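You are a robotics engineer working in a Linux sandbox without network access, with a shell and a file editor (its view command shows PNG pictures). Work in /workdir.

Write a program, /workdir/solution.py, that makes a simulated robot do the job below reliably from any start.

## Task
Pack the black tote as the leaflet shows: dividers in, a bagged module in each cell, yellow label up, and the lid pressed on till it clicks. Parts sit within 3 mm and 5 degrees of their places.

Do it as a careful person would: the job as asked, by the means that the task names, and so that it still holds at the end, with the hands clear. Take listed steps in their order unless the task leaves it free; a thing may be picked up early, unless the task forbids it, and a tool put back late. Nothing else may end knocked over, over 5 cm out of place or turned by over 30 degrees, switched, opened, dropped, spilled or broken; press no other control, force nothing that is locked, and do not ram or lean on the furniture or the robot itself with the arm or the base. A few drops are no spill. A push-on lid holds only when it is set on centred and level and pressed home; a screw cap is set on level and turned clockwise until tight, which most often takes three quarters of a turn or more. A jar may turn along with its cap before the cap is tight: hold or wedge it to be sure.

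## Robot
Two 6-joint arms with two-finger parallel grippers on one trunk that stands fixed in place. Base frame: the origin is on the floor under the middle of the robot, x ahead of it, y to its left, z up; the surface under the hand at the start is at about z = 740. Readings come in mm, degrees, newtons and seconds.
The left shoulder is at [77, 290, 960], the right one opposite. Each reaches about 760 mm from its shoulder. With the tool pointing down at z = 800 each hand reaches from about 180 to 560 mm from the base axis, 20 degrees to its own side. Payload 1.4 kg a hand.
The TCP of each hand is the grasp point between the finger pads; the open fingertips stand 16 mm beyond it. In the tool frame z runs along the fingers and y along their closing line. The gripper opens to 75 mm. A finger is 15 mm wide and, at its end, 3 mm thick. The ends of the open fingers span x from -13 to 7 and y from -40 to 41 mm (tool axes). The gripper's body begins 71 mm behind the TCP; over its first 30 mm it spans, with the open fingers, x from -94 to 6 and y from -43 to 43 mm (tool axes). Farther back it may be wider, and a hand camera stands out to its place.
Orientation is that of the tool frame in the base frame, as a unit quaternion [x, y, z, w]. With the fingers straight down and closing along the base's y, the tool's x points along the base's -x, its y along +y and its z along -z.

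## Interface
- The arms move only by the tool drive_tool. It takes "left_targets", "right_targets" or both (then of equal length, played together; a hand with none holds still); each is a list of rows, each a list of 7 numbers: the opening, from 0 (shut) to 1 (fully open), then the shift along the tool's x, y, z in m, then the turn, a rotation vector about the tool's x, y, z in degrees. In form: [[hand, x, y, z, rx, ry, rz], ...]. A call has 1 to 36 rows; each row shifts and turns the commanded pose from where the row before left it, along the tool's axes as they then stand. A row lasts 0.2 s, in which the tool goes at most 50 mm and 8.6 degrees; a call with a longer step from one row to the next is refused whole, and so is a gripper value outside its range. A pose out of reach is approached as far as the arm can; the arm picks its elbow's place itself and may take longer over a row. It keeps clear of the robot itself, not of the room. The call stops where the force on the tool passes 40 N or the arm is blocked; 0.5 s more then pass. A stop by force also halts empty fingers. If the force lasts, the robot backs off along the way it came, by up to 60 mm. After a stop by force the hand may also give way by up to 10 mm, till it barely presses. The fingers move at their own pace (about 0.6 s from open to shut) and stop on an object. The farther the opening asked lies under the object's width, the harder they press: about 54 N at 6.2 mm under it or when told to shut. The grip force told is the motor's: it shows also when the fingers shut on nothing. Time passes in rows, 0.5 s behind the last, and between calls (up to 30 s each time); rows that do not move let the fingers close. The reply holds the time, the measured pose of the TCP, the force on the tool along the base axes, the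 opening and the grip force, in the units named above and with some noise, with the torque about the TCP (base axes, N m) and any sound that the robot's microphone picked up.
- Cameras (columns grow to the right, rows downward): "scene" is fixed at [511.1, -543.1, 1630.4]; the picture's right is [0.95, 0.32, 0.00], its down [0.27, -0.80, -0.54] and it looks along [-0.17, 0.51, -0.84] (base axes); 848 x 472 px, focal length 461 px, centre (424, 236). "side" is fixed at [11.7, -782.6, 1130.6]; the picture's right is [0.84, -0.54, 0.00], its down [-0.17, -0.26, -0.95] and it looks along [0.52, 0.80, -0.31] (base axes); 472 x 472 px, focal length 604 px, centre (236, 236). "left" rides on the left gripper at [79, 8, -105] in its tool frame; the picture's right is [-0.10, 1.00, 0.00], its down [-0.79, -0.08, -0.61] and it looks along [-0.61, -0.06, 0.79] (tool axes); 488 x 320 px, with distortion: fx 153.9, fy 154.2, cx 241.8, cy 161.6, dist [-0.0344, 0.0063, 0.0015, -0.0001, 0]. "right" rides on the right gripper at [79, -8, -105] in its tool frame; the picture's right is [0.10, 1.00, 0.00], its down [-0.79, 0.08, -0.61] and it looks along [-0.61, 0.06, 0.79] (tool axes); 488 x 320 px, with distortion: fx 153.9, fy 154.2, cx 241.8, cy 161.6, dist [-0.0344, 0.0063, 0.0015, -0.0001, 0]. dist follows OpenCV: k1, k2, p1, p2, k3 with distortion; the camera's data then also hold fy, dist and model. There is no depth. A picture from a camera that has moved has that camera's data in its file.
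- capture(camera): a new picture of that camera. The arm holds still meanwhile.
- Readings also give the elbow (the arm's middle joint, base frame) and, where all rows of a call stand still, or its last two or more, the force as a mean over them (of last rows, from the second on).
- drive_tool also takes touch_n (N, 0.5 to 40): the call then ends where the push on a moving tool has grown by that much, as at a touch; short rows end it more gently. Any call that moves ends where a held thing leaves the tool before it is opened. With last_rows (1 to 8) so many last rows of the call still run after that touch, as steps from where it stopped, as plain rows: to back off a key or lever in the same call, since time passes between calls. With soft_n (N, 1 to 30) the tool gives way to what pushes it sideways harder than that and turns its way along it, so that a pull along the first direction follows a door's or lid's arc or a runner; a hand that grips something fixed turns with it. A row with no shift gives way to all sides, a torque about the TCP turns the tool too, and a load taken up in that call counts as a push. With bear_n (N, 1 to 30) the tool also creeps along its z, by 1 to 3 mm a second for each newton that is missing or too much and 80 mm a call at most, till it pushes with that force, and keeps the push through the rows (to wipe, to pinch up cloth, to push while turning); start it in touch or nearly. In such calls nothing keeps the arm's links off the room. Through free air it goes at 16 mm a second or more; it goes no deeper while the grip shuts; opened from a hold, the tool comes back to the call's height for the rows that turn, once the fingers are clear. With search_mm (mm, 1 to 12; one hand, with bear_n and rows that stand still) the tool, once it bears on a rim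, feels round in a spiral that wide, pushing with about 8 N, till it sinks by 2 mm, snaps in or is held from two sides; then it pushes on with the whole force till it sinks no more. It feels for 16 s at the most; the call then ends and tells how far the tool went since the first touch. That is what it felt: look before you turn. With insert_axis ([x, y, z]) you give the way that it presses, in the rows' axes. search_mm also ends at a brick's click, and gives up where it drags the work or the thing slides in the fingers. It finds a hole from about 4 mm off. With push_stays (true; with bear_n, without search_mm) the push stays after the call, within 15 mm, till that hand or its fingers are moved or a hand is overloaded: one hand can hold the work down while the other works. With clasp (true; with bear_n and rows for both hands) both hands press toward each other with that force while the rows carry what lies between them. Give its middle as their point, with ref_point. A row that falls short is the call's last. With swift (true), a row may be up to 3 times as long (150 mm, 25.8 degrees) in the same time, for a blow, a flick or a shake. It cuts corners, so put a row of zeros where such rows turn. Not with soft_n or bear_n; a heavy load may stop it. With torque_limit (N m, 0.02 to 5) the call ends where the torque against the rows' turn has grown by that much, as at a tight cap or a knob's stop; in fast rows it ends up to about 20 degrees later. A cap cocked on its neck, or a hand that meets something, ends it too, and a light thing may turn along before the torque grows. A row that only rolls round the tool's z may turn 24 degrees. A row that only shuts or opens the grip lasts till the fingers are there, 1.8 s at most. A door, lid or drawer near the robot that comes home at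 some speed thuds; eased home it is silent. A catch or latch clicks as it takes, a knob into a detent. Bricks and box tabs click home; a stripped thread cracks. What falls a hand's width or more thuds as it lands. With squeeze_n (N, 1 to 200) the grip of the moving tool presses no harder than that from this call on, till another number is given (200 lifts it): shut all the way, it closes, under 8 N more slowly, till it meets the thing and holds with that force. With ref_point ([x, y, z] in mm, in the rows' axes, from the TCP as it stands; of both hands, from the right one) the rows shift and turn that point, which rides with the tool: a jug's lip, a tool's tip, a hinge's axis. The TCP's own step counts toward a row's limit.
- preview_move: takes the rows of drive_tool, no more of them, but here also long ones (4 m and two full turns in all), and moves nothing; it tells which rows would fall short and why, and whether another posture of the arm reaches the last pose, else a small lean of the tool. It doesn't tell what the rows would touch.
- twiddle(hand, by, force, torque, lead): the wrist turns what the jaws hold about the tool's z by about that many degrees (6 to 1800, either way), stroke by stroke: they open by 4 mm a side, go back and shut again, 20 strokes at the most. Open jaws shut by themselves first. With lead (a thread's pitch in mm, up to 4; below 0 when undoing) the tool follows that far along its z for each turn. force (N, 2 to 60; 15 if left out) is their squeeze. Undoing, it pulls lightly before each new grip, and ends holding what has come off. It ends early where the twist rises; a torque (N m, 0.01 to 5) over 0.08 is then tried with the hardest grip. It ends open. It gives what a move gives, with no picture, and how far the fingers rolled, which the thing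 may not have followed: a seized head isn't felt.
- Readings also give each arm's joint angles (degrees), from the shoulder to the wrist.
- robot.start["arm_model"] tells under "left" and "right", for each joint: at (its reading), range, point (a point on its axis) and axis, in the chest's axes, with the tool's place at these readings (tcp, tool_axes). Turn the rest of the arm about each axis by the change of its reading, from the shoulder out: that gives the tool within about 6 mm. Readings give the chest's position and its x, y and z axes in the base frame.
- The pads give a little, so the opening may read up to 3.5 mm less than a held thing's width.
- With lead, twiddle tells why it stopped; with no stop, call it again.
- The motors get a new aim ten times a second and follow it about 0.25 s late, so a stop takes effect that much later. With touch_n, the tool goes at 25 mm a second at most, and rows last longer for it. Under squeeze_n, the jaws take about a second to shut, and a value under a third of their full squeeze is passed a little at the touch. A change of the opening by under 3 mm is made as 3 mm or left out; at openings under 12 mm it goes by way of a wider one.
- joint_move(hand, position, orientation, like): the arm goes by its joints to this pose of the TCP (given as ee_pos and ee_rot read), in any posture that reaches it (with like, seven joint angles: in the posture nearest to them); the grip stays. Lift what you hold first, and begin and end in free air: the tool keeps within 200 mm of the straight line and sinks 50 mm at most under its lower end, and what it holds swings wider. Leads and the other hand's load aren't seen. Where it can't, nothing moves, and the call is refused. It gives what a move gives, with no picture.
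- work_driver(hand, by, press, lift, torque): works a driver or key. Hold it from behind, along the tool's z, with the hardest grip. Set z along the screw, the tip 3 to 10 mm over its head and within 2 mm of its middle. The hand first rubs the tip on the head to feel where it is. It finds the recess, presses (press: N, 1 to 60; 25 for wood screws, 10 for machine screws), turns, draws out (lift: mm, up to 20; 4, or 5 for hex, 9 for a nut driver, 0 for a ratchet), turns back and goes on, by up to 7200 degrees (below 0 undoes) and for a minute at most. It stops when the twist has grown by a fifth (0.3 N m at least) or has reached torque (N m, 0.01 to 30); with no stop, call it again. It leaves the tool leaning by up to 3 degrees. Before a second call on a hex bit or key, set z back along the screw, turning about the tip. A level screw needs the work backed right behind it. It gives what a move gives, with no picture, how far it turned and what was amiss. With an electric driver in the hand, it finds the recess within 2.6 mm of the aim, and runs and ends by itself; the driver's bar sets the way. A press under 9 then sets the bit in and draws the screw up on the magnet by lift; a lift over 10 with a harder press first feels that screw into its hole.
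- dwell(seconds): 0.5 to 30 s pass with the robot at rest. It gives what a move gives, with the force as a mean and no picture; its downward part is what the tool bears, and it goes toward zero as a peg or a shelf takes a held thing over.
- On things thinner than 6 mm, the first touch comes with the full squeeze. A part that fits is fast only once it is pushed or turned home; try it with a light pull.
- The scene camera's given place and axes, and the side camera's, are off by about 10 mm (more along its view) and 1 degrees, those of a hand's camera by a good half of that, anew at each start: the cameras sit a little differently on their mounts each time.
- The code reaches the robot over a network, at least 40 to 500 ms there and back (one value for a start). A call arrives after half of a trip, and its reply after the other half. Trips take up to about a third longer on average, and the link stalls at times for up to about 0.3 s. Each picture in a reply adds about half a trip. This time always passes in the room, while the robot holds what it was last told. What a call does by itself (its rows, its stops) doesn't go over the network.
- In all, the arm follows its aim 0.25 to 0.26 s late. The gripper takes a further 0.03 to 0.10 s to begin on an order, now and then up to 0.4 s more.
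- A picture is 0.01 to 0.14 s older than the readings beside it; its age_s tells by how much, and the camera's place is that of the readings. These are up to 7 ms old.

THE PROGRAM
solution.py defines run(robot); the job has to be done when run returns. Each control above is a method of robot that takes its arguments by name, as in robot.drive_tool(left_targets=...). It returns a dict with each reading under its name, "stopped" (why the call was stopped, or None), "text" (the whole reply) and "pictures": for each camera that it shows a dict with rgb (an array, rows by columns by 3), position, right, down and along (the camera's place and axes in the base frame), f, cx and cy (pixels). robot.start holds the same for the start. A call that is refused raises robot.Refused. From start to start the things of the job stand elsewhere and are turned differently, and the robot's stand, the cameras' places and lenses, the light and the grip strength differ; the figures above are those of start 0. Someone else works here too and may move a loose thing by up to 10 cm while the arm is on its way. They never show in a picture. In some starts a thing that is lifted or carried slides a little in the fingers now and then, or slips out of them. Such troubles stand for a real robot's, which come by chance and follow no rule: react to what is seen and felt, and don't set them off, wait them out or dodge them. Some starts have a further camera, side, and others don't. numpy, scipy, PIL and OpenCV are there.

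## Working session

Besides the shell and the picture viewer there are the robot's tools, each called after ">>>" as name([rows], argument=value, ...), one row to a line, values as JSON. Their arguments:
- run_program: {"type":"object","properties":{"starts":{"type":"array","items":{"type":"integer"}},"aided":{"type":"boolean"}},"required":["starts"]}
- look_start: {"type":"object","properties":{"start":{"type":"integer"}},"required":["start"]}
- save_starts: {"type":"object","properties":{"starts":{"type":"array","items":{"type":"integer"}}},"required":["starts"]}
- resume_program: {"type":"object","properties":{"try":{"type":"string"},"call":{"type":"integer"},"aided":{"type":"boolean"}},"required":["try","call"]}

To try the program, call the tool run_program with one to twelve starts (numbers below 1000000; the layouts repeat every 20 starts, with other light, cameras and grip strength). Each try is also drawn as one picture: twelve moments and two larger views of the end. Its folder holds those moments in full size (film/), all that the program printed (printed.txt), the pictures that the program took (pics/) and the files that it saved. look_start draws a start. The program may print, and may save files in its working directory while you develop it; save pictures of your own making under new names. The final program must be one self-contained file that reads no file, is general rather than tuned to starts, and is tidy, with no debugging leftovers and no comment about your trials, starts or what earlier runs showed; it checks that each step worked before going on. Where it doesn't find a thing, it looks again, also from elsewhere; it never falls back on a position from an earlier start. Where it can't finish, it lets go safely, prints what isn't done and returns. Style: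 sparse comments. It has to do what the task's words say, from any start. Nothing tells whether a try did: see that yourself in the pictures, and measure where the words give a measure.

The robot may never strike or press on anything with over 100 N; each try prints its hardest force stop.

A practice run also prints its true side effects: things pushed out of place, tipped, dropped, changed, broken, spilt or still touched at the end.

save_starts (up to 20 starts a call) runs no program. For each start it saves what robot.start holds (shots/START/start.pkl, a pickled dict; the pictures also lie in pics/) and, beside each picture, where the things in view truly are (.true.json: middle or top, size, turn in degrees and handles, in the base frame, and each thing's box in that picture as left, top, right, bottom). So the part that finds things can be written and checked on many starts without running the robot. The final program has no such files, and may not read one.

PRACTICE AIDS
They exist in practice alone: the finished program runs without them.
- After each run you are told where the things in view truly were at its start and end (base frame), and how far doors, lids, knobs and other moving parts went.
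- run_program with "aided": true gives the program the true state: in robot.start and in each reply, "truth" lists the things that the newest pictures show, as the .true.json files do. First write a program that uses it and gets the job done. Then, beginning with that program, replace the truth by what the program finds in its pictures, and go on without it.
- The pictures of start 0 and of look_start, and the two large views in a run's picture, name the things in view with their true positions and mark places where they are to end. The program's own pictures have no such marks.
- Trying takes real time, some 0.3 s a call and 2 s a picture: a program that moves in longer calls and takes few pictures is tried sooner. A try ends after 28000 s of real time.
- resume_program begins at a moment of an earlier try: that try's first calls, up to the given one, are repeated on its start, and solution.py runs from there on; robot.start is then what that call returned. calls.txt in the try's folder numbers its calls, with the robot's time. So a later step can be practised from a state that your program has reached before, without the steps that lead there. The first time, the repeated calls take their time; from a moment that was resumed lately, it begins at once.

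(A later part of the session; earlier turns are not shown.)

```bash
cd /workdir && sed -n 620,1180p solution.py
```

```text
        outlines = [outline(view, thing, things, 5.0) for thing in things]
        moves = [self.motion(view, thing, marks[0]) for thing, marks in zip(things, outlines)]
        local, rates, _, normals, colours = map(np.concatenate, (*zip(*moves), *zip(*outlines)))
        if len(local) < 20:
            return
        values, vectors = np.linalg.eigh(self.cov)
        root = vectors * np.sqrt(np.maximum(values, 0))
        _, pixels, ways = np.linalg.svd((view.slopes(local) @ rates).reshape(-1, len(root)) @ root, full_matrices=False)
        pixels, ways = pixels[:3] / np.sqrt(len(local)), root @ ways[:3].T
        if pixels[0] < step:
            return
        counts = np.minimum(3.2 * pixels / step, [15, 10, 5]).astype(int)
        guesses = corners(*[np.arange(-n, n + 1) * max(step / size, 3.2 / (n + 1)) for n, size in zip(counts, pixels)])
        score = []
        for some in np.array_split(guesses, len(guesses) // 500 + 1):
            uv = view.pixels(local + np.moveaxis(rates @ ways @ some.T, 2, 0))
            score.extend((contrast(view, uv, 5 * normals, colours) * ~view.covered(uv)).mean(1) - 0.004 * (some ** 2).sum(1))
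        trust = (counts > 0) / (1 + (0.7 * step / pixels) ** 2)
        self.nudge(ways @ (trust * guesses[np.argmax(score)]))
        self.cov = self.cov - ways * trust @ ways.T

    def nudge(self, step):
        for member, own in zip(self.members, step.reshape(-1, 6)):
            member.nudge(own)

    def fit(self, pairs, things):
        """Corrects all members till, for each pair of a view and a thing, the outline lies on the picture's edges.

        Gives for each thing, and for each view of the room, how many points of outline were met and how many are in view.
        """
        saved, one = self.save(), np.eye(len(self.cov))
        step, normal, reaches, tally = np.zeros(len(one)), 0 * one, {}, {}
        for _ in range(7):
            marks = {}
            for pair in pairs:
                view, thing = pair
                points, normals, colours = outline(view, thing, things)
                if len(points) < 4:
                    tally.pop(pair, None)
                    continue
                uv = view.project(apply(thing.T, points))
                if pair in reaches:
                    reaches[pair] = max(2, int(0.65 * reaches[pair]))
                else:
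                    rates = self.misses(view, thing, points, normals, uv)[1]
                    reaches[pair] = int(np.clip(3 + 2.5 * np.sqrt((rates @ self.cov * rates).sum(1).mean()), 3, 22))
                # the models are true to some tenths of a millimetre, which shows close to the camera
                blur = np.hypot(0.45, 0.25 * view.focal[0] / np.linalg.norm(apply(thing.T, points) - view.T[:3, 3], axis=1))
                offset, weight = find_edges(view, thing, uv, normals, colours, max(reaches[pair], int(3 * blur.mean())))
                marks[pair] = points, normals, uv + offset[:, None] * normals, weight, blur, (colours != 'card top') | (weight > 0.3)
            for tightness in (0.5, 0.25, 0.15):
                normal, pull = 0 * one, np.zeros(len(one))
                for pair, (points, normals, target, weight, blur, counted) in marks.items():
                    miss, rates = self.misses(*pair, points, normals, target)
                    scale = np.maximum(blur, tightness * reaches[pair])
                    trust = weight / (1 + (miss / scale) ** 2) ** 2 / (4 * scale * blur) / (1 + weight.sum() / 80)
                    normal += rates.T @ (rates * trust[:, None])
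                    pull += rates.T @ (trust * miss)
                    tally[pair] = int(((weight > 0.3) & (np.abs(miss) < 2.4 * blur)).sum()), int(counted.sum())
                step = self.cov @ np.linalg.solve(one + normal @ self.cov, pull + normal @ step)
                self.restore(saved)
                self.nudge(step)
            pairs = list(marks)
            if all(reaches[pair] == 2 for pair in pairs):
                break
        self.cov = np.linalg.solve(one + self.cov @ normal, self.cov)
        self.cov = (self.cov + self.cov.T) / 2
        found = collections.defaultdict(lambda: np.zeros(2, int))
        for (view, thing), counts in tally.items():
            found[thing] += counts
            if not isinstance(thing.parent, Arm):
                found[view] += counts
        return found


def share(found):
    return found[0] / max(found[1], 12)


# ---------------------------------------------------------------- arms

class Offsets:
    """What the joints truly have beyond their readings."""

    def __init__(self):
        self.place = np.zeros(6)

    def nudge(self, step):
        self.place = self.place + step


class Arm:
    """Moves a tool to true poses, by way of what has been learnt of its readings' errors."""

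    SAG = np.array([1.6, 1.6, 1.6, 0.4, 0.4, 0.4])
    PLAY = np.array([0.4, 0.4, 0.3, 0.08, 0.08, 0.08])

    def __init__(self, robot, hand, belief):
        self.robot, self.hand, self.side, self.belief = robot, hand, SIDE[hand], belief
        self.offsets, self.sag, self.camera = Offsets(), Thing(), Thing(parent=self)
        self.fingers = Thing('fingers', parent=self)
        self.nominal = shift(60, 300 * self.side, 960)
        self.shoulder, self.slack = Thing(place=self.nominal), np.zeros(6)
        self.opening, self.held, self.width, self.other, self.clicked = 1.0, None, 0, None, False
        belief.add(self.shoulder, [7, 5, 6, 0.5, 1.4, 0.5])
        belief.add(self.offsets, [1.0, 1.5, 1.0, 2.3, 1.6, 2.6])
        belief.add(self.sag, self.SAG)
        belief.add(self.camera, [4, 4, 6, 0.5, 0.5, 0.5])
        self.q = self.angles(robot.start)
        self.note(robot.start)
        self.aimed = self.read
        self.mount = self.camera.place = inv(self.read) @ camera_pose(robot.start['pictures'][hand])
        self.gains = white_balance(robot.start['pictures'][hand])

    def angles(self, reply):
        return np.delete(reply[self.hand + '_joint angles'], 2)

    def note(self, reply):
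        self.read = pose(reply[self.hand + '_ee_pos'], Rotation.from_quat(reply[self.hand + '_ee_rot']).as_matrix())
        self.gap = reply[self.hand + '_finger_gap']
        self.force = np.array(reply[self.hand + '_force'])
        travel = np.linalg.norm(self.angles(reply) - self.q)
        self.slack[0] = np.clip(self.slack[0] - (self.angles(reply) - self.q)[0], -0.11, 0.11)
        self.q = self.angles(reply)
        if travel > 0.15:
            kept = np.exp(-travel / 120)
            self.sag.place = pose(*(kept * twist(self.sag.place)).reshape(2, 3))
            self.belief.fade(self.sag, kept, np.hypot(self.SAG * np.sqrt(1 - kept ** 2), self.PLAY))
        self.bare, self.solved = inv(forward(self.side, self.q)[0]), None
        self.fingers.solids = finger_pair(self.gap)

    @property
    def T(self):
        if self.solved is not self.offsets.place:
            self.solved = self.offsets.place
            self.chain, self.jacobian = forward(self.side, self.q + self.solved + self.slack)
        return self.shoulder.place @ inv(self.nominal) @ self.read @ self.bare @ self.chain @ self.sag.place

    def joints_for(self, T):
        T = self.nominal @ inv(self.shoulder.place) @ T @ inv(self.sag.place)
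        return inverse(self.side, T) - self.offsets.place - self.slack

    def margin(self, T):
        return leeway_of(self.joints_for(T))

    def lowest(self, T):
        """The height of the lowest corner of the hand and of what it holds."""
        points = [solid.points for solid in self.fingers.solids + CAMERA + PALM]
        if self.held:
            points.append(apply(self.held.place, self.held.solids[0].points))
        return apply(T, np.vstack(points))[:, 2].min()

    def reading_for(self, T):
        return self.read @ self.bare @ forward(self.side, self.joints_for(T))[0]

    def drive(self, poses, gain=(0.4, 0.4, 0.2), **options):
        """Plays these readings as rows. Tells why the arm stopped early, if it did.

        Friction leaves the arm a little off its aim; the gain is the share of that which the next move makes up for.
        """
        steps = [twist(inv(a) @ b) for a, b in zip([self.aimed, *poses], poses)]
        rows = [[float(v) for v in (self.opening, *step[:3] / 1000, *step[3:])] for step in steps]
        elbow = self.q[2]
        for first in range(0, len(rows), 36):
            reply = self.robot.drive_tool(**{self.hand + '_targets': rows[first:first + 36]}, **options)
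            self.note(reply)
            self.clicked |= bool(re.search('heard:.*(snap|click)', reply['text']))
            stop = reply['stopped'] or 'out of reach' in reply['text']
            if stop:
                break
        # to and from a stretched arm, the hand takes longer to get where it is read
        if min(elbow, self.q[2]) < 50 and abs(elbow - self.q[2]) > 5:
            self.rest(1)
        end = self.read if stop else poses[-1]
        self.aimed = shift(*gain * (self.read - end)[:3, 3]) @ end @ turn(*gain[0] * twist(inv(end) @ self.read)[3:])
        return stop

    @property
    def behind(self):
        """How far the hand is kept above its aim."""
        return self.read[2, 3] - self.aimed[2, 3]

    def drawn_in(self, reading, margin):
        """A reading, moved toward the shoulder to keep the joints from their limits; where that is no help, the wrist gives."""
        heading = np.radians(-self.side * inverse(self.side, reading)[0])
        options = np.repeat(reading[None], 200, 0)
        options[:, :2, 3] -= np.arange(200)[:, None] * [np.cos(heading), np.sin(heading)]
        q = inverse(self.side, options)
        best = q[np.argmax(np.minimum(leeway_of(q), margin) - 0.05 * np.arange(200))]
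        return forward(self.side, np.clip(best, LOW + margin, HIGH - margin))[0]

    def path(self, goals, step, least):
        """Straight lines for the grasp point, as far as the joints allow; nothing dips while the wrist turns."""
        poses = [self.aimed]
        for goal in goals:
            start, end = poses[-1], self.drawn_in(self.reading_for(goal), least)
            q0, q1 = inverse(self.side, start), inverse(self.side, end)
            a, b = forward(self.side, q0)[0], forward(self.side, q1)[0]
            floor, margin = min(self.lowest(start), self.lowest(end)), np.clip(min(leeway_of(q0), leeway_of(q1)) - 1, least, 9)
            count = 1
            for _ in range(12):
                line = []
                for s in np.arange(1, count + 1) / count:
                    slip = (1 - s) * twist(inv(a) @ start)[3:] + s * twist(inv(b) @ end)[3:]
                    T = forward(self.side, q0 + s * (q1 - q0))[0] @ turn(*slip)
                    T[:3, 3] = (1 - s) * start[:3, 3] + s * end[:3, 3]
                    line.append(self.drawn_in(shift(z=max(0, floor - self.lowest(T))) @ T, margin))
                moves = np.array([twist(inv(u) @ v) for u, v in zip([start, *line], line)])
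                excess = (np.linalg.norm(moves.reshape(-1, 2, 3), axis=2) / [step, min(8, step / 3)]).max()
                if excess <= 1:
                    break
                count = min(int(count * excess) + 1, 150)
            poses += line
        return poses[1:]

    def go(self, *goals, step=40, rest=0, margin=0.5, **options):
        poses = self.path(goals, step, margin)
        return self.drive(poses + poses[-1:] * max(rest, len(poses) > 4), **options)

    def settle(self, goal, within):
        """Takes out what friction has left of the way to a pose, without leaning on anything. Gives the distance left."""
        pushed = 0
        for _ in range(5):
            miss = twist(inv(self.T) @ goal)
            pushed += max(0, miss[2])
            if np.linalg.norm(miss * [1, 1, 0.6, 1.5, 1.5, 1.5]) < within or pushed > 25 or self.go(goal, step=20, gain=(0.6, 0.6, 0.6)):
                break
        return np.linalg.norm((self.T - goal)[:3, 3])

    def grip(self, gap, **options):
        self.opening = gap / 75
        self.drive([self.aimed] * 2, gain=(0, 0, 0), **options)

    @property
    def grip_now(self):
        return Grip(inv(self.held.place), self.width)

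    def holds(self, width):
        return abs(self.gap - width + 0.8) < 1.7 + 0.03 * width

    def picture(self):
        return self.masked(View(self.robot.capture(camera=self.hand)['pictures'][self.hand], self.camera))

    def rest(self, seconds=0.5):
        """Lets both arms come to rest, and takes their readings."""
        reply = self.robot.dwell(seconds=seconds)
        self.note(reply)
        self.other.note(reply)

    def masked(self, view):
        view.hidden = {key: np.zeros(view.rgb.shape[:2], np.float32) for key in (False, True)}
        view.hide(PALM, self.T, 3, in_hand=True)
        view.hide(self.fingers.solids, self.T, 2)
        view.hide(self.other.fingers.solids + PALM + CAMERA, self.other.T, 3, in_hand=True)
        if self.held:
            view.hide(self.held.solids, self.held.T, 4)
        return view

    def find_fingers(self, views):
        """Learns from the fingers' outline, before any backgrounds, how the camera sits on the hand."""
        self.camera.place = self.mount
        across, axes = np.arange(-12, 12.1, 2), self.camera.T[:3, :3]
        shifts = corners(across, across, np.arange(-27, 27.1, 3)) @ axes.T
        best = best_shift([self.masked(view) for view in views], self.fingers, [self.fingers], shifts, 1.5)[1]
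        self.camera.place = self.mount @ shift(*-best @ axes)
        self.belief.add(self.camera, [2, 2, 4, 0.5, 0.5, 0.5])
        found = self.belief.fit([(self.masked(view), self.fingers) for view in views], [self.fingers])
        return share(found[self.fingers]) > 0.55


# ---------------------------------------------------------------- what is where

STANDING, LEANING, LOOSE = (1, 1, 0.2, 0.4, 0.1, 0.8), (1, 1, 0.2, 2.5, 0.1, 0.6), (1, 1, 1, 1, 1, 1)


class Part(Thing):
    """A thing to be packed: how deep, where along it and how hard it is gripped, how far it may drop into its seat, and its play there."""

    def __init__(self, name, solids, size, depth, offsets, squeeze, drop, play, **where):
        super().__init__(name, solids, **where)
        self.size, self.play = np.array(size, float), np.array(play, float)
        self.length, self.thickness, self.height = size
        self.depth, self.offsets, self.squeeze, self.drop = depth, offsets, squeeze, drop
        self.colour, self.middle = solids[0].colour, shift(z=self.height / 2)
        self.slots, self.last_seen = np.zeros((0, 3)), None

    @property
    def centre(self):
        return (self.T @ self.middle)[:3, 3]


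class Scene:
    def __init__(self, robot):
        self.belief = Belief()
        self.arms = [Arm(robot, hand, self.belief) for hand in SIDE]
        self.arms[0].other, self.arms[1].other = self.arms[::-1]
        self.nest = Thing('nest', NEST, leeway=np.zeros(6))
        self.tote = Thing('tote', TOTE, self.nest)
        self.lid = Part('lid', LID, (192, 12, 37), 20, (0,), 200, 0, (1, 1, 0.5, 0.5, 0.3, 1))
        self.card_holder, self.bag_holder = Thing('divider holder', CARD_HOLDER), Thing('bag holder', BAG_HOLDER)
        self.short, *self.longs = [
            Part(name, card(length), (length, 3, 52), 18, (0, -28, 28, -45, 45, -62, 62)[:count], 200, 2, (0.8, 0.4, 0.2, 0.5, 0.1, 0.25),
                 parent=self.card_holder, place=shift(0, y - 0.2, 6) @ turn(x=lean), leeway=LEANING)
            for name, length, count, y, lean in [('short divider', 119, 5, -54, 3.7)] + [('long divider', 177, 7, y, -3) for y in (-18, 18, 54)]]
        self.short.slots = corners((-31, 0, 31), (0,), (36, 44))
        for part in self.longs:
            part.slots = corners((0,), (0,), (6, 12, 18))
        self.modules = [Part('module', MODULE, (78, 21, 58), 12, (0, -13, 13, -25, 25), 40, 21, (1.5, 1.5, 0.2, 0.4, 0.2, 2),
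                             parent=self.bag_holder, place=shift(x, y, 5), leeway=STANDING)
                        for x in (-52, 52) for y in (-81, -27, 27, 81)]
        self.all = [self.nest, self.tote, self.lid, self.card_holder, self.short, *self.longs, self.bag_holder, *self.modules]
        self.colours = {self.lid: 'blue', self.nest: 'black', self.card_holder: 'card', self.bag_holder: 'bag'}

    @property
    def known(self):
        return [thing for thing in self.all if thing in self.belief.members]

    @property
    def top(self):
        """The height of the highest thing on the table."""
        standing = [thing for thing in self.known if not isinstance(thing.parent, Arm)]
        return max([RIM] + [apply(thing.T, solid.points)[:, 2].max() for thing in standing for solid in thing.solids[:2]])

    @property
    def surroundings(self):
        """The table, the leaflet behind the tote and the rack beside it."""
        return Thing(solids=SURROUNDINGS, place=shift(*self.nest.T[:3, 3]))

    def contents(self, base):
        inside = [thing for thing in self.all if thing.parent is base]
        return inside + [thing for holder in inside for thing in self.contents(holder)]

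    def filled(self, part, place):
        """Whether a part like this one is known to be at a place."""
        return any(other.name == part.name and np.linalg.norm(other.centre - (place @ part.middle)[:3, 3]) < 10 for other in self.known)

    def put(self, thing, parent, place, sigma):
        thing.parent, thing.place = parent, place
        self.belief.add(thing, sigma)

    def lodge(self, part, parent, place, leeway, doubt=1.0):
        if isinstance(part.parent, Arm):
            part.parent.held = None
        part.leeway, part.last_seen = np.array(leeway, float), None
        self.put(part, parent, place, doubt * part.leeway)

    def take(self, part, arm, grasp, width):
        """The fingers have shut on a part. It is free to slide along them; a thick one that was met askew may stay so."""
        x, _, z, roll, pitch, yaw = twist(inv(arm.T) @ part.T @ grasp)
        place, skew = pose((x, 0, z), (0, pitch, 0)) @ inv(grasp), 0.3 + np.hypot(roll, yaw) * min(width / 50, 0.5)
        self.lodge(part, arm, place, lever(shift(z=-10) @ place) * [2, 0.1, 2, skew, 2, skew])
        arm.held, arm.width = part, width

    def lose(self, part):
        self.lodge(part, None, part.T, LOOSE)
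        part.last_seen = part.centre[:2]
        self.belief.drop(part)

    def forget(self, thing):
        for member in {thing, *self.contents(thing)} & set(self.belief.members):
            self.belief.drop(member)

    def fit(self, views, fitted, others=None):
        fingers = [view.camera.parent.fingers for view in views]
        things = list(dict.fromkeys(fingers + fitted + (self.known if others is None else others)))
        return self.belief.fit([*zip(views, fingers), *itertools.product(views, fitted)], things)

    def correct(self, views):
        for view in views if self.known else ():
            self.belief.align(view, self.known)
        return self.belief.save(), self.fit(views, self.known)

    def read(self, views):
        """Corrects all known things by these pictures, except those that they do not bear out."""
        for thing in self.known:
            self.belief.fade(thing, 1.0, 0.15 * thing.leeway)
        start = self.belief.save()
        prior, found = self.correct(views)
        doubtful = [view for view in views if found[view][1] > 20 and share(found[view]) < 0.6]
        if doubtful:
            first = self.belief.save()
            self.belief.restore(start)
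            for view in doubtful:
                self.belief.fade(view.camera.parent.sag, 1.0, 4 * Arm.SAG)
            wider, again = self.correct(views)
            if sum(share(again[view]) - share(found[view]) for view in doubtful) > 0.1:
                prior, found = wider, again
            else:
                self.belief.restore(first)
        for part in [arm.held for arm in self.arms if arm.held]:
            unmoved, slid = self.belief.save(), self.slid(views, part, 14 if share(found[part]) > 0.4 else 36)
            if np.abs(twist(inv(part.place) @ slid)).max() > 1.5:
                self.belief.restore(prior)
                self.put(part, part.parent, slid, part.leeway)
                wider, again = self.belief.save(), self.fit(views, self.known)
                met, shown = again[part] - found[part]
                if min(met, 2 * met - shown) > 7 + 0.07 * found[part][1]:
                    prior, found = wider, again
                else:
                    self.belief.restore(unmoved)
        sound = [thing for thing in self.known if share(found[thing]) > 0.3]
        if any(found[thing][0] > 5 for thing in self.known if thing not in sound):
            self.belief.restore(prior)
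            found.update(self.fit(views, sound))
        return found

    def slid(self, views, part, span):
        """The place between the fingers that suits a held part best."""
        place, axes, guesses = part.place, part.parent.T[:3, :3], []
        steps, far = np.arange(-span, span + 0.1, 1 if span < 20 else 1.5), np.arange(span, 0.4 * part.length)
        shifts = np.vstack([corners(steps, (0,), steps) @ axes.T, np.outer(np.r_[far, -far], part.T[:3, 0])])
        for angle in (0, *[sign * size for size in (2, 4, 7, 10, 14, 18, 22, 27, 32, 38, 44, 50) if size < 2 * span for sign in (1, -1)]):
            part.place = turn(y=angle) @ place
            score, best = best_shift(views, part, self.known, shifts, 1.5)
            guesses.append((score - 0.001 * abs(angle), shift(*best @ axes) @ part.place))
        part.place = place
        return max(guesses, key=lambda guess: guess[0])[1]

    def landed(self, views, part):
        """Finds a part, which may have settled anywhere in its play, near its assumed place in the tote."""
        axes = part.T[:3, :3]
        if part in self.modules:
            shifts, doubt = corners((0,), np.arange(-4, 4.1, 0.5), (0,)), part.play
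        else:
            shifts, doubt = corners((0,), (0,), np.arange(-1, 9)), np.maximum(part.play, (0, 0, 1.5, 0, 0.7, 0))
        self.put(part, self.tote, part.place @ shift(*best_shift(views, part, self.known, shifts @ axes.T, 1.5)[1] @ axes), doubt)
        return self.fit(views, self.known)

    def retrieve(self, views, part, spot, span):
        """Looks for a part that may lie in any way, in kept views from several sides. Tells whether it was found."""
        others, outcomes = self.known, []
        for view in views:
            self.belief.add(view.camera, 1.5 * Arm.SAG)
        saved = self.belief.save()
        for place in stray_poses(views, part, [self.surroundings, *others], spot, span):
            for _ in range(2):
                self.put(part, None, place, 5 * part.leeway)
                (met, shown), place = self.belief.fit([(view, part) for view in views], [part, *others])[part], part.T
                self.belief.restore(saved)
            slots = sum(np.sum(1 - view.sample(view.maps['card'], view.project(apply(place, part.slots)), 1.0)) for view in views)
            possible = part.centre[2] > TABLE - 4 and (part is not self.lid or place[2, 2] > 0) and not self.filled(part, place)
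            if possible and met > max(50, 0.5 * shown):
                outcomes.append((shown - 2 * met - 4 * slots, place))
        for view in views:
            self.belief.drop(view.camera)
        if outcomes:
            self.lay(part, min(outcomes, key=cheapest)[1])
        return bool(outcomes)

    def lay(self, part, place):
        """Enters a loose part. One that seems to lie nearly flat on a free patch of the table does so exactly."""
        flat, points = squared(place @ part.middle) @ inv(part.middle), skin(part.solids[0], 100)[0]
        drop, upright = apply(flat, points)[:, 2].min() - TABLE, np.abs(flat[2, :3]).round()
        if np.abs(place[2, :3]).max() > 0.99 and drop < 7 and clearance(apply(shift(z=1.5 - drop) @ flat, points), self.known) > -1:
            self.lodge(part, None, shift(z=-drop) @ flat, np.r_[1 - upright, upright], 2)
        else:
            self.lodge(part, None, place, LOOSE, 2)

    def grouped(self, base):
        """A thing and all that stands in it, as one."""
        return Thing('', base.solids + [solid for thing in self.contents(base) for solid in moved(thing.solids, inv(base.T) @ thing.T)], base)

    def displaced(self, view, base):
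        """Whether a thing suits a picture best farther from its assumed place than an arm's errors account for."""
        group, steps = self.grouped(base), np.arange(-105, 106, 3)
        others = [thing for thing in self.known if base not in (thing, thing.parent)]
        return np.linalg.norm(best_shift([view], group, [group, *others], corners(steps, steps, (0,)), 4.5)[1]) > 13

    def search(self, view, base, yaws=np.arange(0, 360, 7.5)):
        """Looks for a thing, with all that stands in it, anywhere in a picture. Gives its likeliest spot, if any."""
        group, inside, others, colour = self.grouped(base), self.contents(base), self.known, self.colours[base]
        points = np.vstack([solid.points for solid in group.solids if solid.colour == colour])
        middle, radius = points.mean(0), np.sqrt(points[:, :2].var(0).sum())
        spots = patches(view, colour, TABLE + middle[2], max(40, 0.75 * radius), others, 2)
        steps, saved, guesses, outcomes = np.arange(-55, 56, 5), self.belief.save(), [], []
        for spot in spots:
            for yaw in yaws:
                base.place = shift(*spot) @ turn(z=yaw) @ shift(*-middle)
                score, best = best_shift([view], group, [group, *others], corners(steps, steps, (0,)), 5)
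                guesses.append((score, shift(*best) @ base.place))
            if max(guess[0] for guess in guesses) > 0.5:
                break
        for _, place in sorted(guesses, key=lambda guess: -guess[0])[:4]:
            self.put(base, None, place, [20, 20, 0, 0, 0, 6])
            found = self.fit([view], [group], others)[group]
            filled = overlap(view, group, [group], colour)[0]
            framed = (np.abs(view.project(apply(base.T, points)) - view.size / 2) < view.size / 2).all(1).mean()
            outcomes.append((filled * found[0] / (found[1] + 15), framed, apply(base.T, middle), self.belief.save()))
            self.belief.restore(saved)
        if not outcomes:
            return None
        score, framed, spot, state = max(outcomes, key=lambda outcome: outcome[0])
        if score > 0.45 and framed > 0.95:
            self.belief.restore(state)
            if base is self.nest and base.T[1, 0] < 0:
                self.put(base, None, base.place @ turn(z=180), [10, 10, 0, 0, 0, 3])
            for thing in inside:
                self.belief.add(thing, 0.7 * thing.leeway)
        return spot if score > 0.2 else None


# ---------------------------------------------------------------- grips and routes

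LEANS = np.array(sorted(np.arange(-40, 40.1, 0.25), key=abs))
TILTS = np.array([turn(x=angle) for angle in LEANS])
FLIPS = (np.eye(4), turn(z=180))
PITCHES = (-40, -30, -20, -10, 0, 10, 20, 28, 35, 43, 50, 58, 66, 74)
RELAY = 16  # the cost of a hand-over; a degree of lean at the seat costs 4


class Grip:
    """The tool's pose in a part's frame, and the width between the fingers."""

    def __init__(self, pose, width, cost=0.0):
        self.pose, self.width, self.cost = pose, width, cost
        self.opening = min(width + 21, 75)


def grips(part):
    """Ways to hold a part: by its faces from any edge or, for when it lies flat, by its edges from a face."""
    length, thickness, height = part.size
    sides = [(np.eye(4), height, part.depth, thickness, part.offsets, PITCHES, 0)]
    if part.colour != 'blue':
        few, depths = (-20, 0, 20, 35, 50), {min(part.depth, thickness - 0.4), 8 if thickness < 8 else 12}
        sides += [(turn(y=180), height, part.depth, thickness, part.offsets, few, 1)]
        sides += [(turn(y=angle), length, part.depth, thickness, (0, -12, 12), few, 1) for angle in (90, -90)]
        sides += [(turn(x=angle), thickness, depth, height, part.offsets, few, 4 - 0.2 * depth) for angle in (90, -90) for depth in depths]
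    for side, extent, depth, width, offsets, pitches, cost in sides:
        for flip, offset, pitch in itertools.product(FLIPS, offsets, pitches):
            tool = turn(y=-pitch) @ DOWN
            tip = apply(tool, [(6.7, 0, 16), (-3.2, 0, 16)])[:, 2].min()
            T = part.middle @ side @ flip @ shift(offset, 0, extent / 2 - depth - tip) @ tool
            yield Grip(T, width, cost + 3 * abs(offset) / length + 0.0015 * (pitch - 10) ** 2)


def leaned(arm, place, grasp, pivot=0.0, margin=1.5):
    """The tool's pose for a part at this place, and the least lean about the part's length that brings it in reach."""
    tilts = TILTS.copy()
    tilts[:, :3, 3] = np.reshape(pivot, (-1, 1)) * ([0, 0, 1] - TILTS[:, :3, 2])
    for count in 1, None:
        poses = place @ tilts[:count] @ grasp
        room = np.minimum(arm.margin(poses), margin)
        if room.max() == margin:
            return poses[room.argmax()], abs(LEANS[room.argmax()])
    return poses[room.argmax()], np.inf


@functools.lru_cache(64)
def hand_solids(gap):
    """The hand as it has to be kept clear, with the hollow behind each finger filled."""
    fingers = finger_pair(gap)
    backs = [np.vstack([solid.points[solid.points[:, 0] < 0] for solid in finger]) for finger in (fingers[:5], fingers[5:])]
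    return fingers + [Solid(points, '') for points in backs] + CAMERA


@functools.lru_cache(64)
def hand_points(gap, spacing=3):
    solids = hand_solids(gap) + [box((-94, 6), 50, (-101, -68), '')]
    return np.vstack([np.linspace(a, b, int(np.linalg.norm(b - a) / spacing) + 2) for solid in solids for a, b in solid.ends])
```

```bash
cd /workdir && sed -n 1180,1744p solution.py
```

```text
CORE = np.vstack([np.linspace((-44, 0, -240), (-44, 0, -80), 9), np.linspace((-44, 0, -80), (0, 0, 0), 5), (79, 0, -105)])


def room(scene, T, gap, but=None):
    """How far a hand at this pose is from all that stands."""
    standing = [thing for thing in scene.known if thing is not but and not isinstance(thing.parent, Arm)]
    return clearance(apply(T, hand_points(gap)), [scene.surroundings, *standing])


def meeting(giver, given, taken):
    """A pose of a part in the air at which two hands can hold it with these grips, each from its own side."""
    for one, other in (given, taken), (taken, given):
        points = apply(other.pose, hand_points(other.opening, 8))
        if clearance(points, [Thing(solids=hand_solids(one.opening) + PALM, place=one.pose)]) < 8:
            return None
    score = np.zeros(len(MEETINGS))
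    for arm, grip in (giver, given), (giver.other, taken):
        poses = MEETINGS @ grip.pose
        outward = (poses @ [0, 0, -200, 1])[:, 1] * arm.side
        margin = np.minimum(arm.margin(poses), arm.margin(poses @ shift(z=-80)) + 5)
        score += np.minimum(margin - 20, 0) + 0.3 * np.minimum(outward - 120, 0) + 3 * np.minimum(-poses[:, 2, 2] - 0.5, 0)
    return MEETINGS[score.argmax()] if score.max() > -15 else None


MEETINGS = np.array([shift(x, 0, 930) @ pose(rot=rot) for x in (290, 360) for rot in Rotation.random(3000, random_state=0).as_matrix()])


class Planner:
    """Finds the hands and grips that take one of some like parts to a seat with the least lean.

    The first hand opens by so much more than the part's width, keeps so far from all else, and shuns poses that have failed.
    """

    def __init__(self, scene, parts, seat, watcher, failed, spare, least):
        self.scene, self.parts, self.watcher, self.goal = scene, parts, watcher, scene.tote.T @ seat
        self.failed, self.spare, self.least = failed, spare, least
        self.holder = next((arm for arm in scene.arms if arm.held), None)
        self.grips = list(grips(parts[0]))
        self.pickable, self.placeable, self.meeting = map(functools.cache, (self.pickable, self.placeable, meeting))

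    def starts(self):
        """Cost, hand and grip, and part, for all that are in reach."""
        if self.holder:
            yield 0, (self.holder, self.holder.grip_now), self.holder.held
            return
        for arm, grip, part in itertools.product(self.scene.arms, self.grips, self.parts):
            upward = (part.T @ grip.pose)[2]
            if upward[2] < -0.25 and abs(upward[1]) < 0.75:
                T, lean = leaned(arm, shift(z=10) @ part.T, grip.pose, part.height / 2, 3)
                cost = grip.cost + lean * (6 if part.thickness < 8 < 9 * part.T[2, 2] else 1) + 0.3 * (arm is self.watcher)
                cost += 0.5 * (T[1, 3] * arm.side < 0) + 0.2 * (T[1, 0] * arm.side < 0) + 0.001 * np.hypot(*(T - self.goal)[:2, 3])
                cost += sum(max(0, 4 - 0.05 * np.linalg.norm((T - U) * [60, 60, 60, 1])) for other, U in self.failed if other is arm)
                if cost < 60:
                    yield cost, (arm, grip), part

    def ends(self, holds):
        """Cost, hand and grip, and half turns of the part, for all that reach the seat."""
        part, entry = self.parts[0], raised(self.goal, max(RIB_TOP, self.goal[2, 3]))
        for (arm, grip), k in itertools.product(holds, range(2)):
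            if grip.pose[2, 3] > part.height - 22 and grip.width == part.thickness:
                T, lean = leaned(arm, entry @ FLIPS[k], grip.pose, 0, 1 if arm is self.holder else 3)
                if lean < 15:
                    yield 4 * lean + 0.15 * max(0, 45 - arm.joints_for(T)[2]), (arm, grip), k

    def pickable(self, hold, part):
        arm, grip = hold
        T, least = leaned(arm, part.T, grip.pose, part.height / 2)[0], self.least - 4 * (part.thickness < 8 < grip.width)
        return arm is self.holder or all(room(self.scene, T @ shift(z=-back), min(grip.width + self.spare, 75), part) > least for back in (0, 20))

    def placeable(self, hold, k):
        (arm, grip), part = hold, self.parts[0]
        T = leaned(arm, self.goal @ shift(z=part.drop) @ FLIPS[k], grip.pose, 20)[0]
        return room(self.scene, T, grip.width + 5, part) > (-4 if arm is self.holder else 1)

    def first_sound(self, routes):
        for route in sorted(routes, key=cheapest):
            _, part, holds, k = route
            if (self.pickable(holds[0], part) and self.placeable(holds[-1], k)
                    and all(self.meeting(*given, taken[1]) is not None for given, taken in zip(holds, holds[1:]))):
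                return route
        return None

    def route(self):
        """Cost, part, the hands and grips that it passes through, and its half turns at the seat; or None."""
        starts = list(self.starts())
        ends = list(self.ends([*itertools.product(self.scene.arms, self.grips)] + [start[1] for start in starts if self.holder]))
        direct = self.first_sound(
            (first + last + 0.03 * max(0, abs(twist(inv(part.T) @ self.goal @ FLIPS[k])[5]) - 100), part, [start], k)
            for first, start, part in starts for last, end, k in ends if start == end)
        if direct and direct[0] < RELAY or self.parts[0] is self.scene.lid:
            return direct
        starts, ends = self.shortlist(starts, self.pickable), self.shortlist([(c + hold[1].cost, hold, k) for c, hold, k in ends], self.placeable)
        between = [grip for grip in self.grips if grip.pose[2, 2] > -0.4 and grip.cost < 1.7]
        routes = [direct] if direct else []
        for arm in self.scene.arms:
            routes += [(first + last + RELAY, part, [start, end], k)
                       for first, start, part in starts[arm] for last, end, k in ends[arm.other]]
            routes += [(first + last + 2 * RELAY + grip.cost, part, [start, (arm.other, grip), end], k)
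                       for first, start, part in starts[arm][:25] for last, end, k in ends[arm][:25] for grip in between]
        return self.first_sound(routes)

    def shortlist(self, options, sound):
        """For each hand, the cheapest sound option with each grip."""
        kept = {}
        for option in sorted(options, key=cheapest):
            if option[1] not in kept and sound(*option[1:]):
                kept[option[1]] = option
        return {arm: [option for hold, option in kept.items() if hold[0] is arm] for arm in self.scene.arms}


# ---------------------------------------------------------------- the job

class Setback(Exception):
    """A step went wrong in a way that another try may mend."""


class Trouble(Exception):
    """Something that another try does not mend."""


class Packer:
    CLEAR = RIM + 18  # a part's underside over the tote

    def __init__(self, robot):
        self.scene = Scene(robot)
        self.arms, self.watcher, self.views = self.scene.arms, None, []
        self.setbacks, self.failed = 0, []

    # moving

    def mind_grips(self):
        for part in [arm.held for arm in self.arms if arm.held and not arm.holds(arm.width)]:
            self.scene.lose(part)
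            raise Setback(f'the {part.name} slipped out')

    def move(self, arm, *goals, **options):
        stop = arm.go(*goals, **options)
        self.mind_grips()
        return stop

    def travel(self, arm, goal, **options):
        """Goes to a pose by way of a height that clears all that is on the table."""
        for margin in 0.5, 5:
            over = [shift(z=max(0, self.scene.top + 20 - arm.lowest(T))) @ T for T in (arm.T, goal)]
            if not self.move(arm, *over, goal, margin=margin, **options):
                return
        raise Setback(f'the {arm.hand} arm was stopped on its way')

    def park(self, arm):
        goal = shift(220, 400 * arm.side, 980) @ DOWN
        if arm is self.watcher:
            self.watcher = None
        if np.linalg.norm(arm.T[:3, 3] - goal[:3, 3]) > 40:
            self.travel(arm, goal)

    # looking

    def look(self, *arms, loose=None):
        """Corrects what is known by new pictures, unless a loose thing shows in them to have been moved."""
        arms[0].rest()
        self.mind_grips()
        self.views = [arm.picture() for arm in arms if arm]
        if loose and self.scene.displaced(self.views[0], loose):
            self.scene.forget(loose)
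            raise Setback(f'the {loose.name} has been moved')
        return self.scene.read(self.views)

    def viewpoints(self, spot, height=360):
        """Hands and poses from which a camera looks down on a spot, the best first."""
        options = []
        for arm, swing in itertools.product(self.arms, (0, 35, -35)):
            heading = np.degrees(np.arctan2(spot[1] - 300 * arm.side, spot[0] - 60)) + swing
            for pitch in range(-8, 40, 4):
                eye = shift(*spot[:2], TABLE + height) @ turn(z=heading) @ shift(x=(30 - height) * np.tan(np.radians(pitch + 17)))
                goal = eye @ turn(y=-pitch) @ DOWN @ shift(*-arm.mount[:3, 3])
                if arm.margin(goal) > 12 and not arm.held:
                    options.append((pitch + abs(swing) - 0.05 * spot[1] * arm.side, arm, goal))
                    break
        return [option[1:] for option in sorted(options, key=cheapest)]

    def visit(self, arm, goal):
        self.park(arm.other)
        self.travel(arm, shift(z=max(0, 930 - arm.T[2, 3])) @ arm.T)
        arm.opening, self.watcher = 0.2, None
        self.travel(arm, goal)
        return self.look(arm)

    def find(self, base, spot):
        """Searches for a thing that stands on the table: about this spot first, then all over."""
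        self.scene.forget(base)
        for k, start in enumerate([spot, spot, (430, 0), (430, 260), (430, -260), (260, 0), (300, 330), (300, -330)]):
            for _ in range(2):
                options = [] if start is None else self.viewpoints(start)
                if options:
                    self.visit(*options[k % 2 % len(options)])
                    start = self.scene.search(self.views[0], base)
                if base in self.scene.known:
                    return
        raise Trouble(f'the {base.name} is not to be seen')

    def locate(self, part):
        """Searches for a part that has fallen or been moved: about where it was, then all over."""
        scene = self.scene
        for spot, height in (part.last_seen, 260), (part.last_seen, 360), ((430, 0), 360), ((430, 280), 360), ((430, -280), 360):
            views = []
            for offset in (0, -100), (-20, 0), (70, 0), (0, 100):
                for arm, goal in self.viewpoints(np.add(spot, offset), height)[:1]:
                    self.visit(arm, goal)
                    views.append(self.views[0].kept())
            if len(views) > 1 and scene.retrieve(views, part, spot, height - 120):
                break
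        else:
            return
        for (parts, seat), flip in itertools.product(self.steps(), FLIPS):
            off = twist(inv(scene.tote.T @ seat @ flip) @ part.T)
            if part in parts and part is not scene.lid and np.abs(off).max() < 6 and off[2] < 3.5 and not self.taken(seat):
                scene.lodge(part, scene.tote, inv(scene.tote.T) @ part.T, part.play)

    def survey(self):
        scene = self.scene
        for arm in self.arms:
            views = []
            for x, y, yaw in (260, 200, 0), (230, 300, 35), (300, 230, -25), (220, 330, 10):
                arm.go(shift(x, y * arm.side, 950) @ turn(z=yaw * arm.side) @ turn(y=15) @ DOWN)
                arm.rest()
                views.append(arm.picture())
                if len(views) > 1 and arm.find_fingers(views):
                    break
            else:
                raise Trouble(f'the {arm.hand} camera does not show its fingers')
        self.find(scene.nest, (480, -20))
        x, y = scene.nest.T[:2, 3]
        for base, spot in (scene.lid, (x - 180, y - 10)), (scene.bag_holder, (x - 50, y - 280)), (scene.card_holder, (x - 30, y + 270)):
            self.find(base, spot)

    def recover(self):
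        """Finds again what has been lost from sight."""
        scene = self.scene
        for thing in scene.all:
            if thing not in scene.known:
                if getattr(thing, 'last_seen', None) is not None:
                    self.locate(thing)
                elif thing.parent is None:
                    self.find(thing, thing.T[:2, 3])

    def watch(self, arm, spot, busy, bearings=(25, 15, 35, 45)):
        """Stands a hand where its camera sees a spot from the side, clear of the other hand's poses."""
        other, options = np.vstack([apply(T, CORE) for T in busy]), []
        for distance, bearing, pitch in itertools.product(range(250, 391, 20), bearings, (15, 5, 28, -5)):
            eye = shift(*spot[:2], 960) @ turn(z=-bearing * arm.side) @ shift(x=-distance)
            goal = eye @ turn(z=45 * arm.side) @ turn(y=-pitch) @ DOWN @ shift(*-arm.mount[:3, 3])
            berth = np.linalg.norm(apply(goal, CORE)[:, None] - other, axis=2).min()
            options.append((-min(arm.margin(goal), 6) - 0.3 * min(berth, 150 + 15 * (self.setbacks % 4)), goal))
        arm.opening = 0.2
        self.travel(arm, min(options, key=cheapest)[1])
        self.watcher = arm

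    # fetching

    def sight(self, arm, part):
        """Makes sure that a part is where it is thought to be and, after a mishap, that its neighbours are."""
        scene, base = self.scene, part.parent or part
        loose = base if base in scene.colours and self.setbacks % 2 == 0 else None
        found = self.look(arm, loose=loose)
        if share(found[part]) < 0.4:
            if loose and share(found[base]) < 0.4:
                scene.forget(base)
            else:
                scene.lose(part)
            raise Setback(f'the {part.name} is not where it was')
        for other in scene.known if self.setbacks % 2 else ():
            if other.solids[0].colour == part.colour and other.parent is not scene.tote and found[other][1] > 50 and share(found[other]) < 0.3:
                scene.lose(other)
                raise Setback(f'a {other.name} has been knocked')

    def seize(self, arm, part, grip, goal):
        """Shuts the fingers on a part. Draws them back if they have not met it."""
        opening, edgewise = 75 * arm.opening, part.thickness < 8 < grip.width
        if arm.settle(goal @ shift(z=3 * edgewise), 1.3) < 8:
            arm.grip(0, squeeze_n=15 if edgewise else part.squeeze)
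            if arm.holds(grip.width):
                return True
            arm.grip(opening)
        arm.go(arm.T @ shift(z=-40), step=20)
        return False

    def pick(self, arm, part, grip, spare, meanwhile):
        def over(back, pivot=grip.pose[2, 3]):
            return leaned(arm, shift(*back * outward) @ part.T, grip.pose, pivot)[0]

        lodged = part.parent is not None
        outward = part.T[:3, 2] if lodged else -(part.T @ grip.pose)[:3, 2]
        arm.opening = min(grip.width + spare, 75) / 75
        self.failed.append((arm, over(0)))
        self.travel(arm, over(50))
        meanwhile()
        self.sight(arm, part)
        arm.go(over(part.depth + 8), step=15)
        self.sight(arm, part)
        arm.settle(over(part.depth + 8), spare / 5)
        arm.go(over(0), step=8)
        # a leaning hand tips a standing module over its foot, so that it comes to lie flat between the fingers
        if not self.seize(arm, part, grip, over(0, 0) if part.parent is self.scene.bag_holder else over(0)):
            self.scene.lose(part)
            raise Setback(f'the fingers missed the {part.name}')
        self.failed.pop()
        self.scene.take(part, arm, grip.pose, grip.width)
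        if not lodged and part.thickness < 8 and part.T[2, 2] > 0.95:  # aslant, it would jam between the holder's posts
            self.move(arm, self.aim(arm, squared(part.T)), step=10, rest=1)
        out = part.T @ shift(z=20) if lodged else shift(z=20) @ part.T
        self.move(arm, *[self.aim(arm, place) for place in (out, shift(z=max(0, self.CLEAR - out[2, 3])) @ out)], step=20)

    def hand_over(self, giver, grip):
        part, taker = giver.held, giver.other
        self.park(taker)
        self.travel(giver, meeting(giver, giver.grip_now, grip) @ inv(part.place))
        taker.opening = grip.opening / 75
        aside = max((shift(y=y, z=-80) for y in (120, -120)), key=lambda offset: taker.margin(part.T @ grip.pose @ offset))
        for offsets, step in ([aside], 40), ([shift(z=-80), shift(z=-35)], 20), ([np.eye(4)], 8):
            stop = taker.go(*[part.T @ grip.pose @ offset for offset in offsets], step=step)
            found = self.look(giver, taker)
            if stop or share(found[part]) < 0.3:
                taker.go(part.T @ grip.pose @ shift(z=-90), step=20)
                raise Setback('the hands did not meet')
        if not self.seize(taker, part, grip, part.T @ grip.pose):
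            raise Setback(f'the {taker.hand} hand missed the {part.name}')
        opening = giver.grip_now.opening
        self.scene.take(part, taker, grip.pose, grip.width)
        giver.grip(opening)
        giver.go(giver.T @ shift(z=-70), step=20)
        self.park(giver)

    def aim(self, arm, place, pivot=0):
        return leaned(arm, place, inv(arm.held.place), pivot)[0]

    def plan(self, parts, seat):
        """A route for one of these parts, and how far to open for it. Fallen ones come first; at last a finger may edge its way in."""
        at_hand = [part for part in parts if part in self.scene.known]
        fallen = [part for part in at_hand if part.parent is None]
        for some, spare, least in (fallen, 21, 2), (at_hand, 21, 2), (at_hand, 8, 1), (at_hand, 8, -6):
            route = some and Planner(self.scene, some, seat, self.watcher, self.failed, spare, least).route()
            if route:
                return route, spare
        raise Trouble(f'the {parts[0].name} is {"out of reach" if at_hand else "lost"}')

    def fetch(self, parts, seat):
        """Brings one of these parts over a seat, in view of the other hand. Gives the arm, and the seat turned to suit."""
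        scene, watching = self.scene, False
        for _ in range(5):
            parts = [arm.held for arm in self.arms if arm.held] or parts
            route, spare = self.plan(parts, seat)
            _, part, ((arm, grip), *later), k = route
            goal = scene.tote.T @ seat @ FLIPS[k]
            busy = [leaned(arm, raised(goal, z), grip.pose)[0] for z in (self.CLEAR, RIB_TOP, goal[2, 3])]
            if not arm.held:
                watching = not later and (part.T - goal)[1, 3] * arm.side > 150
                if not watching or self.watcher is not arm.other:
                    self.park(arm.other)
                if self.watcher is arm:
                    self.park(arm)
                self.pick(arm, part, grip, spare, lambda: watching and self.watch(arm.other, goal[:3, 3], busy))
            elif later:
                self.hand_over(arm, later[0][1])
                watching = False
            if arm.held and not later:
                if not watching:
                    self.park(arm.other)
                self.travel(arm, self.aim(arm, raised(goal, self.CLEAR)), step=30)
                if not watching:
                    self.watch(arm.other, goal[:3, 3], busy)
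                return arm, seat @ FLIPS[k]
        raise Setback(f'the {parts[0].name} does not get into a hand that can place it')

    # placing

    def check(self, arm):
        """Makes sure that the held part and the tote are both seen."""
        scene, part = self.scene, arm.held
        for _ in range(2):
            found = self.look(arm, self.watcher)
            tote_seen = share(found[scene.tote]) > 0.5 or part is scene.lid
            if tote_seen and share(found[part]) > 0.4:
                return
            self.move(arm, shift(z=6) @ arm.T)
        if not tote_seen:
            scene.forget(scene.nest)
        raise Setback(f'the {part.name} and the tote are not seen together')

    def steer(self, arm, seat, z):
        """The tool's pose with the held part above its seat. A leaning module points at it, as far as its cell lets it."""
        sunk = max(0, CARD_TOP - z)
        pointing = np.maximum(sunk - 3.6 / np.sin(np.radians(np.abs(LEANS) + 0.01)), -min(sunk, 10))
        return self.aim(arm, raised(self.scene.tote.T @ seat, z), pointing if arm.held in self.scene.modules else sunk / 2)

    def miss(self, arm, seat, z):
        part = arm.held
        miss = twist(inv(part.T) @ self.steer(arm, seat, z) @ part.place)
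        return np.linalg.norm(miss * [1, 1, 0.5, 0.3, 0.3, part.length / 115])

    def line_up(self, arm, seat, within, heights):
        """Brings the held part straight above its seat, between two heights, till a look bears that out."""
        def height():
            return np.clip(arm.held.T[2, 3], *heights)

        for looks in range(5):
            for _ in range(5):
                if self.miss(arm, seat, height()) < within:
                    break
                self.move(arm, self.steer(arm, seat, height() - arm.behind), rest=2, gain=(0.6, 0.6, 0))
            self.check(arm)
            if self.miss(arm, seat, height()) < within + 0.15 * (1 + looks):
                break

    def lower(self, arm, seat, z, stride=6):
        """Lowers the held part step by step, steering it. Tells whether it got there."""
        part = arm.held
        for _ in range(50):
            if part.T[2, 3] < z + 1.5:
                return True
            aim = part.T[2, 3] - arm.behind - np.clip(part.T[2, 3] - z, 2, stride)
            stop = self.move(arm, self.steer(arm, seat, aim), step=stride / 2 + 1, gain=(0.35, 0.35, 0))
            if stop or arm.behind > 16:
                break
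        self.move(arm, arm.T, gain=(0, 0, 0))
        return False

    def insert(self, parts, seat):
        scene = self.scene
        arm, seat = self.fetch(parts, seat)
        part = arm.held
        gap, spare = (24, 5.5) if part in scene.modules else (11, 3)
        self.check(arm)
        self.lower(arm, seat, RIM + 4, 8)
        self.line_up(arm, seat, 0.8 if part.thickness < 8 else 1.5, (RIM, RIM + 12))
        if not self.lower(arm, seat, CARD_TOP - 12):
            self.move(arm, self.aim(arm, raised(part.T, RIM + 8)), step=20)
            raise Setback(f'the {part.name} does not go in')
        self.check(arm)
        end = spare + next(z for z in np.arange(FLOOR - 2, RIM + 60) if room(scene, self.steer(arm, seat, z), gap + 3) > 0.5)
        if not self.lower(arm, seat, end):
            end = part.T[2, 3] + 3
        if part in scene.modules:
            self.line_up(arm, seat, 0.65, (end - 1, end + 1.5))
        arm.grip(gap)
        if arm.gap < gap - 1.2:
            arm.grip(gap - 3.1)
        grasp, held = inv(part.place), part.T
        scene.lodge(part, scene.tote, seat, part.play)
        arm.go(leaned(arm, shift(z=25) @ held, grasp, part.height)[0], step=12)
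        arm.opening = 0.6 if room(scene, arm.T, 45) > 3 else arm.opening
        arm.go(leaned(arm, raised(held, max(RIM - 15, held[2, 3] + 28)), grasp, part.height)[0], step=20)
        self.look(arm, self.watcher)
        found = scene.landed(self.views, part)
        off = twist(inv(seat) @ part.place)
        if share(found[part]) < 0.25 or off[2] > 3.5:
            scene.lose(part)
            raise Setback(f'the {part.name} is not seen in its seat')

    def close(self, seat):
        scene, lid = self.scene, self.scene.lid
        arm, seat = self.fetch([lid], seat)
        arm.clicked = False
        for _ in range(3):
            self.check(arm)
            self.lower(arm, seat, RIM + 5, 6)
            for bearings in (80, 70, 90), (25, 15, 35, 45):
                self.watch(arm.other, lid.centre, [arm.T], bearings)
                self.line_up(arm, seat, 0.6, (RIM + 3, RIM + 10))
            self.lower(arm, seat, RIM - 12, 4)
            self.check(arm)
            if lid.T[2, 3] < RIM - 3:
                break
            self.move(arm, self.aim(arm, raised(lid.T, RIM + 10)), step=10)
        else:
            raise Setback('the lid does not go over the rim')
        rest = arm.T
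        for depth in range(12, 160, 6):
            stop = arm.go(shift(z=-depth) @ rest, step=6, gain=(0, 0, 0))
            if stop or arm.force[2] > 37 or arm.clicked:
                break
        arm.go(shift(z=-3) @ rest, step=10)
        if not arm.clicked:
            raise Setback('the lid did not click')
        arm.grip(30)
        scene.lodge(lid, scene.tote, seat, lid.play)
        arm.go(shift(z=45) @ rest, step=20)
        found = self.look(arm, self.watcher)
        if share(found[lid]) < 0.3:
            scene.lose(lid)
            raise Trouble('the lid clicked, but is not seen on the tote')

    # the whole

    def taken(self, seat):
        return any(np.linalg.norm((part.place - seat)[:3, 3]) < 10 and abs(part.place[:3, 0] @ seat[:3, 0]) > 0.9
                   for part in self.scene.contents(self.scene.tote))

    def steps(self):
        scene, floor = self.scene, shift(z=FLOOR - TABLE)
        yield [scene.short], floor @ turn(z=90)
        for y in -31, 0, 31:
            yield scene.longs, floor @ shift(y=y)
        for side, y in itertools.product((1, -1), (-46.5, -15.5, 15.5, 46.5)):  # an outer cell has a rib in its inner corner
            yield scene.modules, floor @ shift(side * (45.1 if abs(y) > 31 else 44.5), y)
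        yield [scene.lid], shift(z=62)

    def pack(self):
        scene = self.scene
        self.survey()
        for parts, seat in self.steps():
            self.setbacks, self.failed = 0, []
            while not self.taken(seat):
                try:
                    self.recover()
                    if parts[0] is scene.lid:
                        self.close(seat)
                    elif not self.taken(seat):
                        self.insert([part for part in parts if part.parent is not scene.tote], seat)
                except Setback as setback:
                    self.setbacks += 1
                    if self.setbacks == 12:
                        raise Trouble(setback) from None
                    print(f'{setback}; trying again')

    def let_go(self, arm):
        """Sets what a hand holds down on the freest patch of the table."""
        others = np.array([thing.T[:2, 3] for thing in self.scene.known if thing is not arm.held])
        spots = corners(range(-200, 41, 40), range(-440, 441, 40), (0,)) + self.scene.nest.T[:3, 3] * [1, 1, 0]
        low = shift(*-arm.held.centre[:2], TABLE + 3 - arm.lowest(arm.T)) @ arm.T

        def freedom(spot):
            return min(np.linalg.norm(others - spot[:2], axis=1).min(), 220) + 10 * min(arm.margin(shift(*spot) @ low), 3)

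        self.park(arm.other)
        self.travel(arm, shift(*max(spots, key=freedom)) @ low, step=20)
        arm.grip(min(arm.width + 25, 75))
        self.scene.lose(arm.held)
        arm.go(arm.T @ shift(z=-40), step=20)

    def leave(self):
        """Empties the hands and takes them clear of the tote."""
        for arm in sorted(self.arms, key=lambda arm: not arm.held):
            with contextlib.suppress(Setback):
                if arm.held:
                    self.let_go(arm)
            with contextlib.suppress(Setback):
                self.park(arm)

    def report(self):
        missing = collections.Counter(parts[0].name for parts, seat in self.steps() if not self.taken(seat))
        if missing:
            print('Not in place:', ', '.join(f'{count} x {name}' for name, count in missing.items()))
        else:
            print('The tote is packed and its lid has clicked.')


def run(robot):
    packer = Packer(robot)
    try:
        packer.pack()
    except Exception as trouble:
        print(f'Cannot go on: {trouble}')
    packer.report()
    packer.leave()
```

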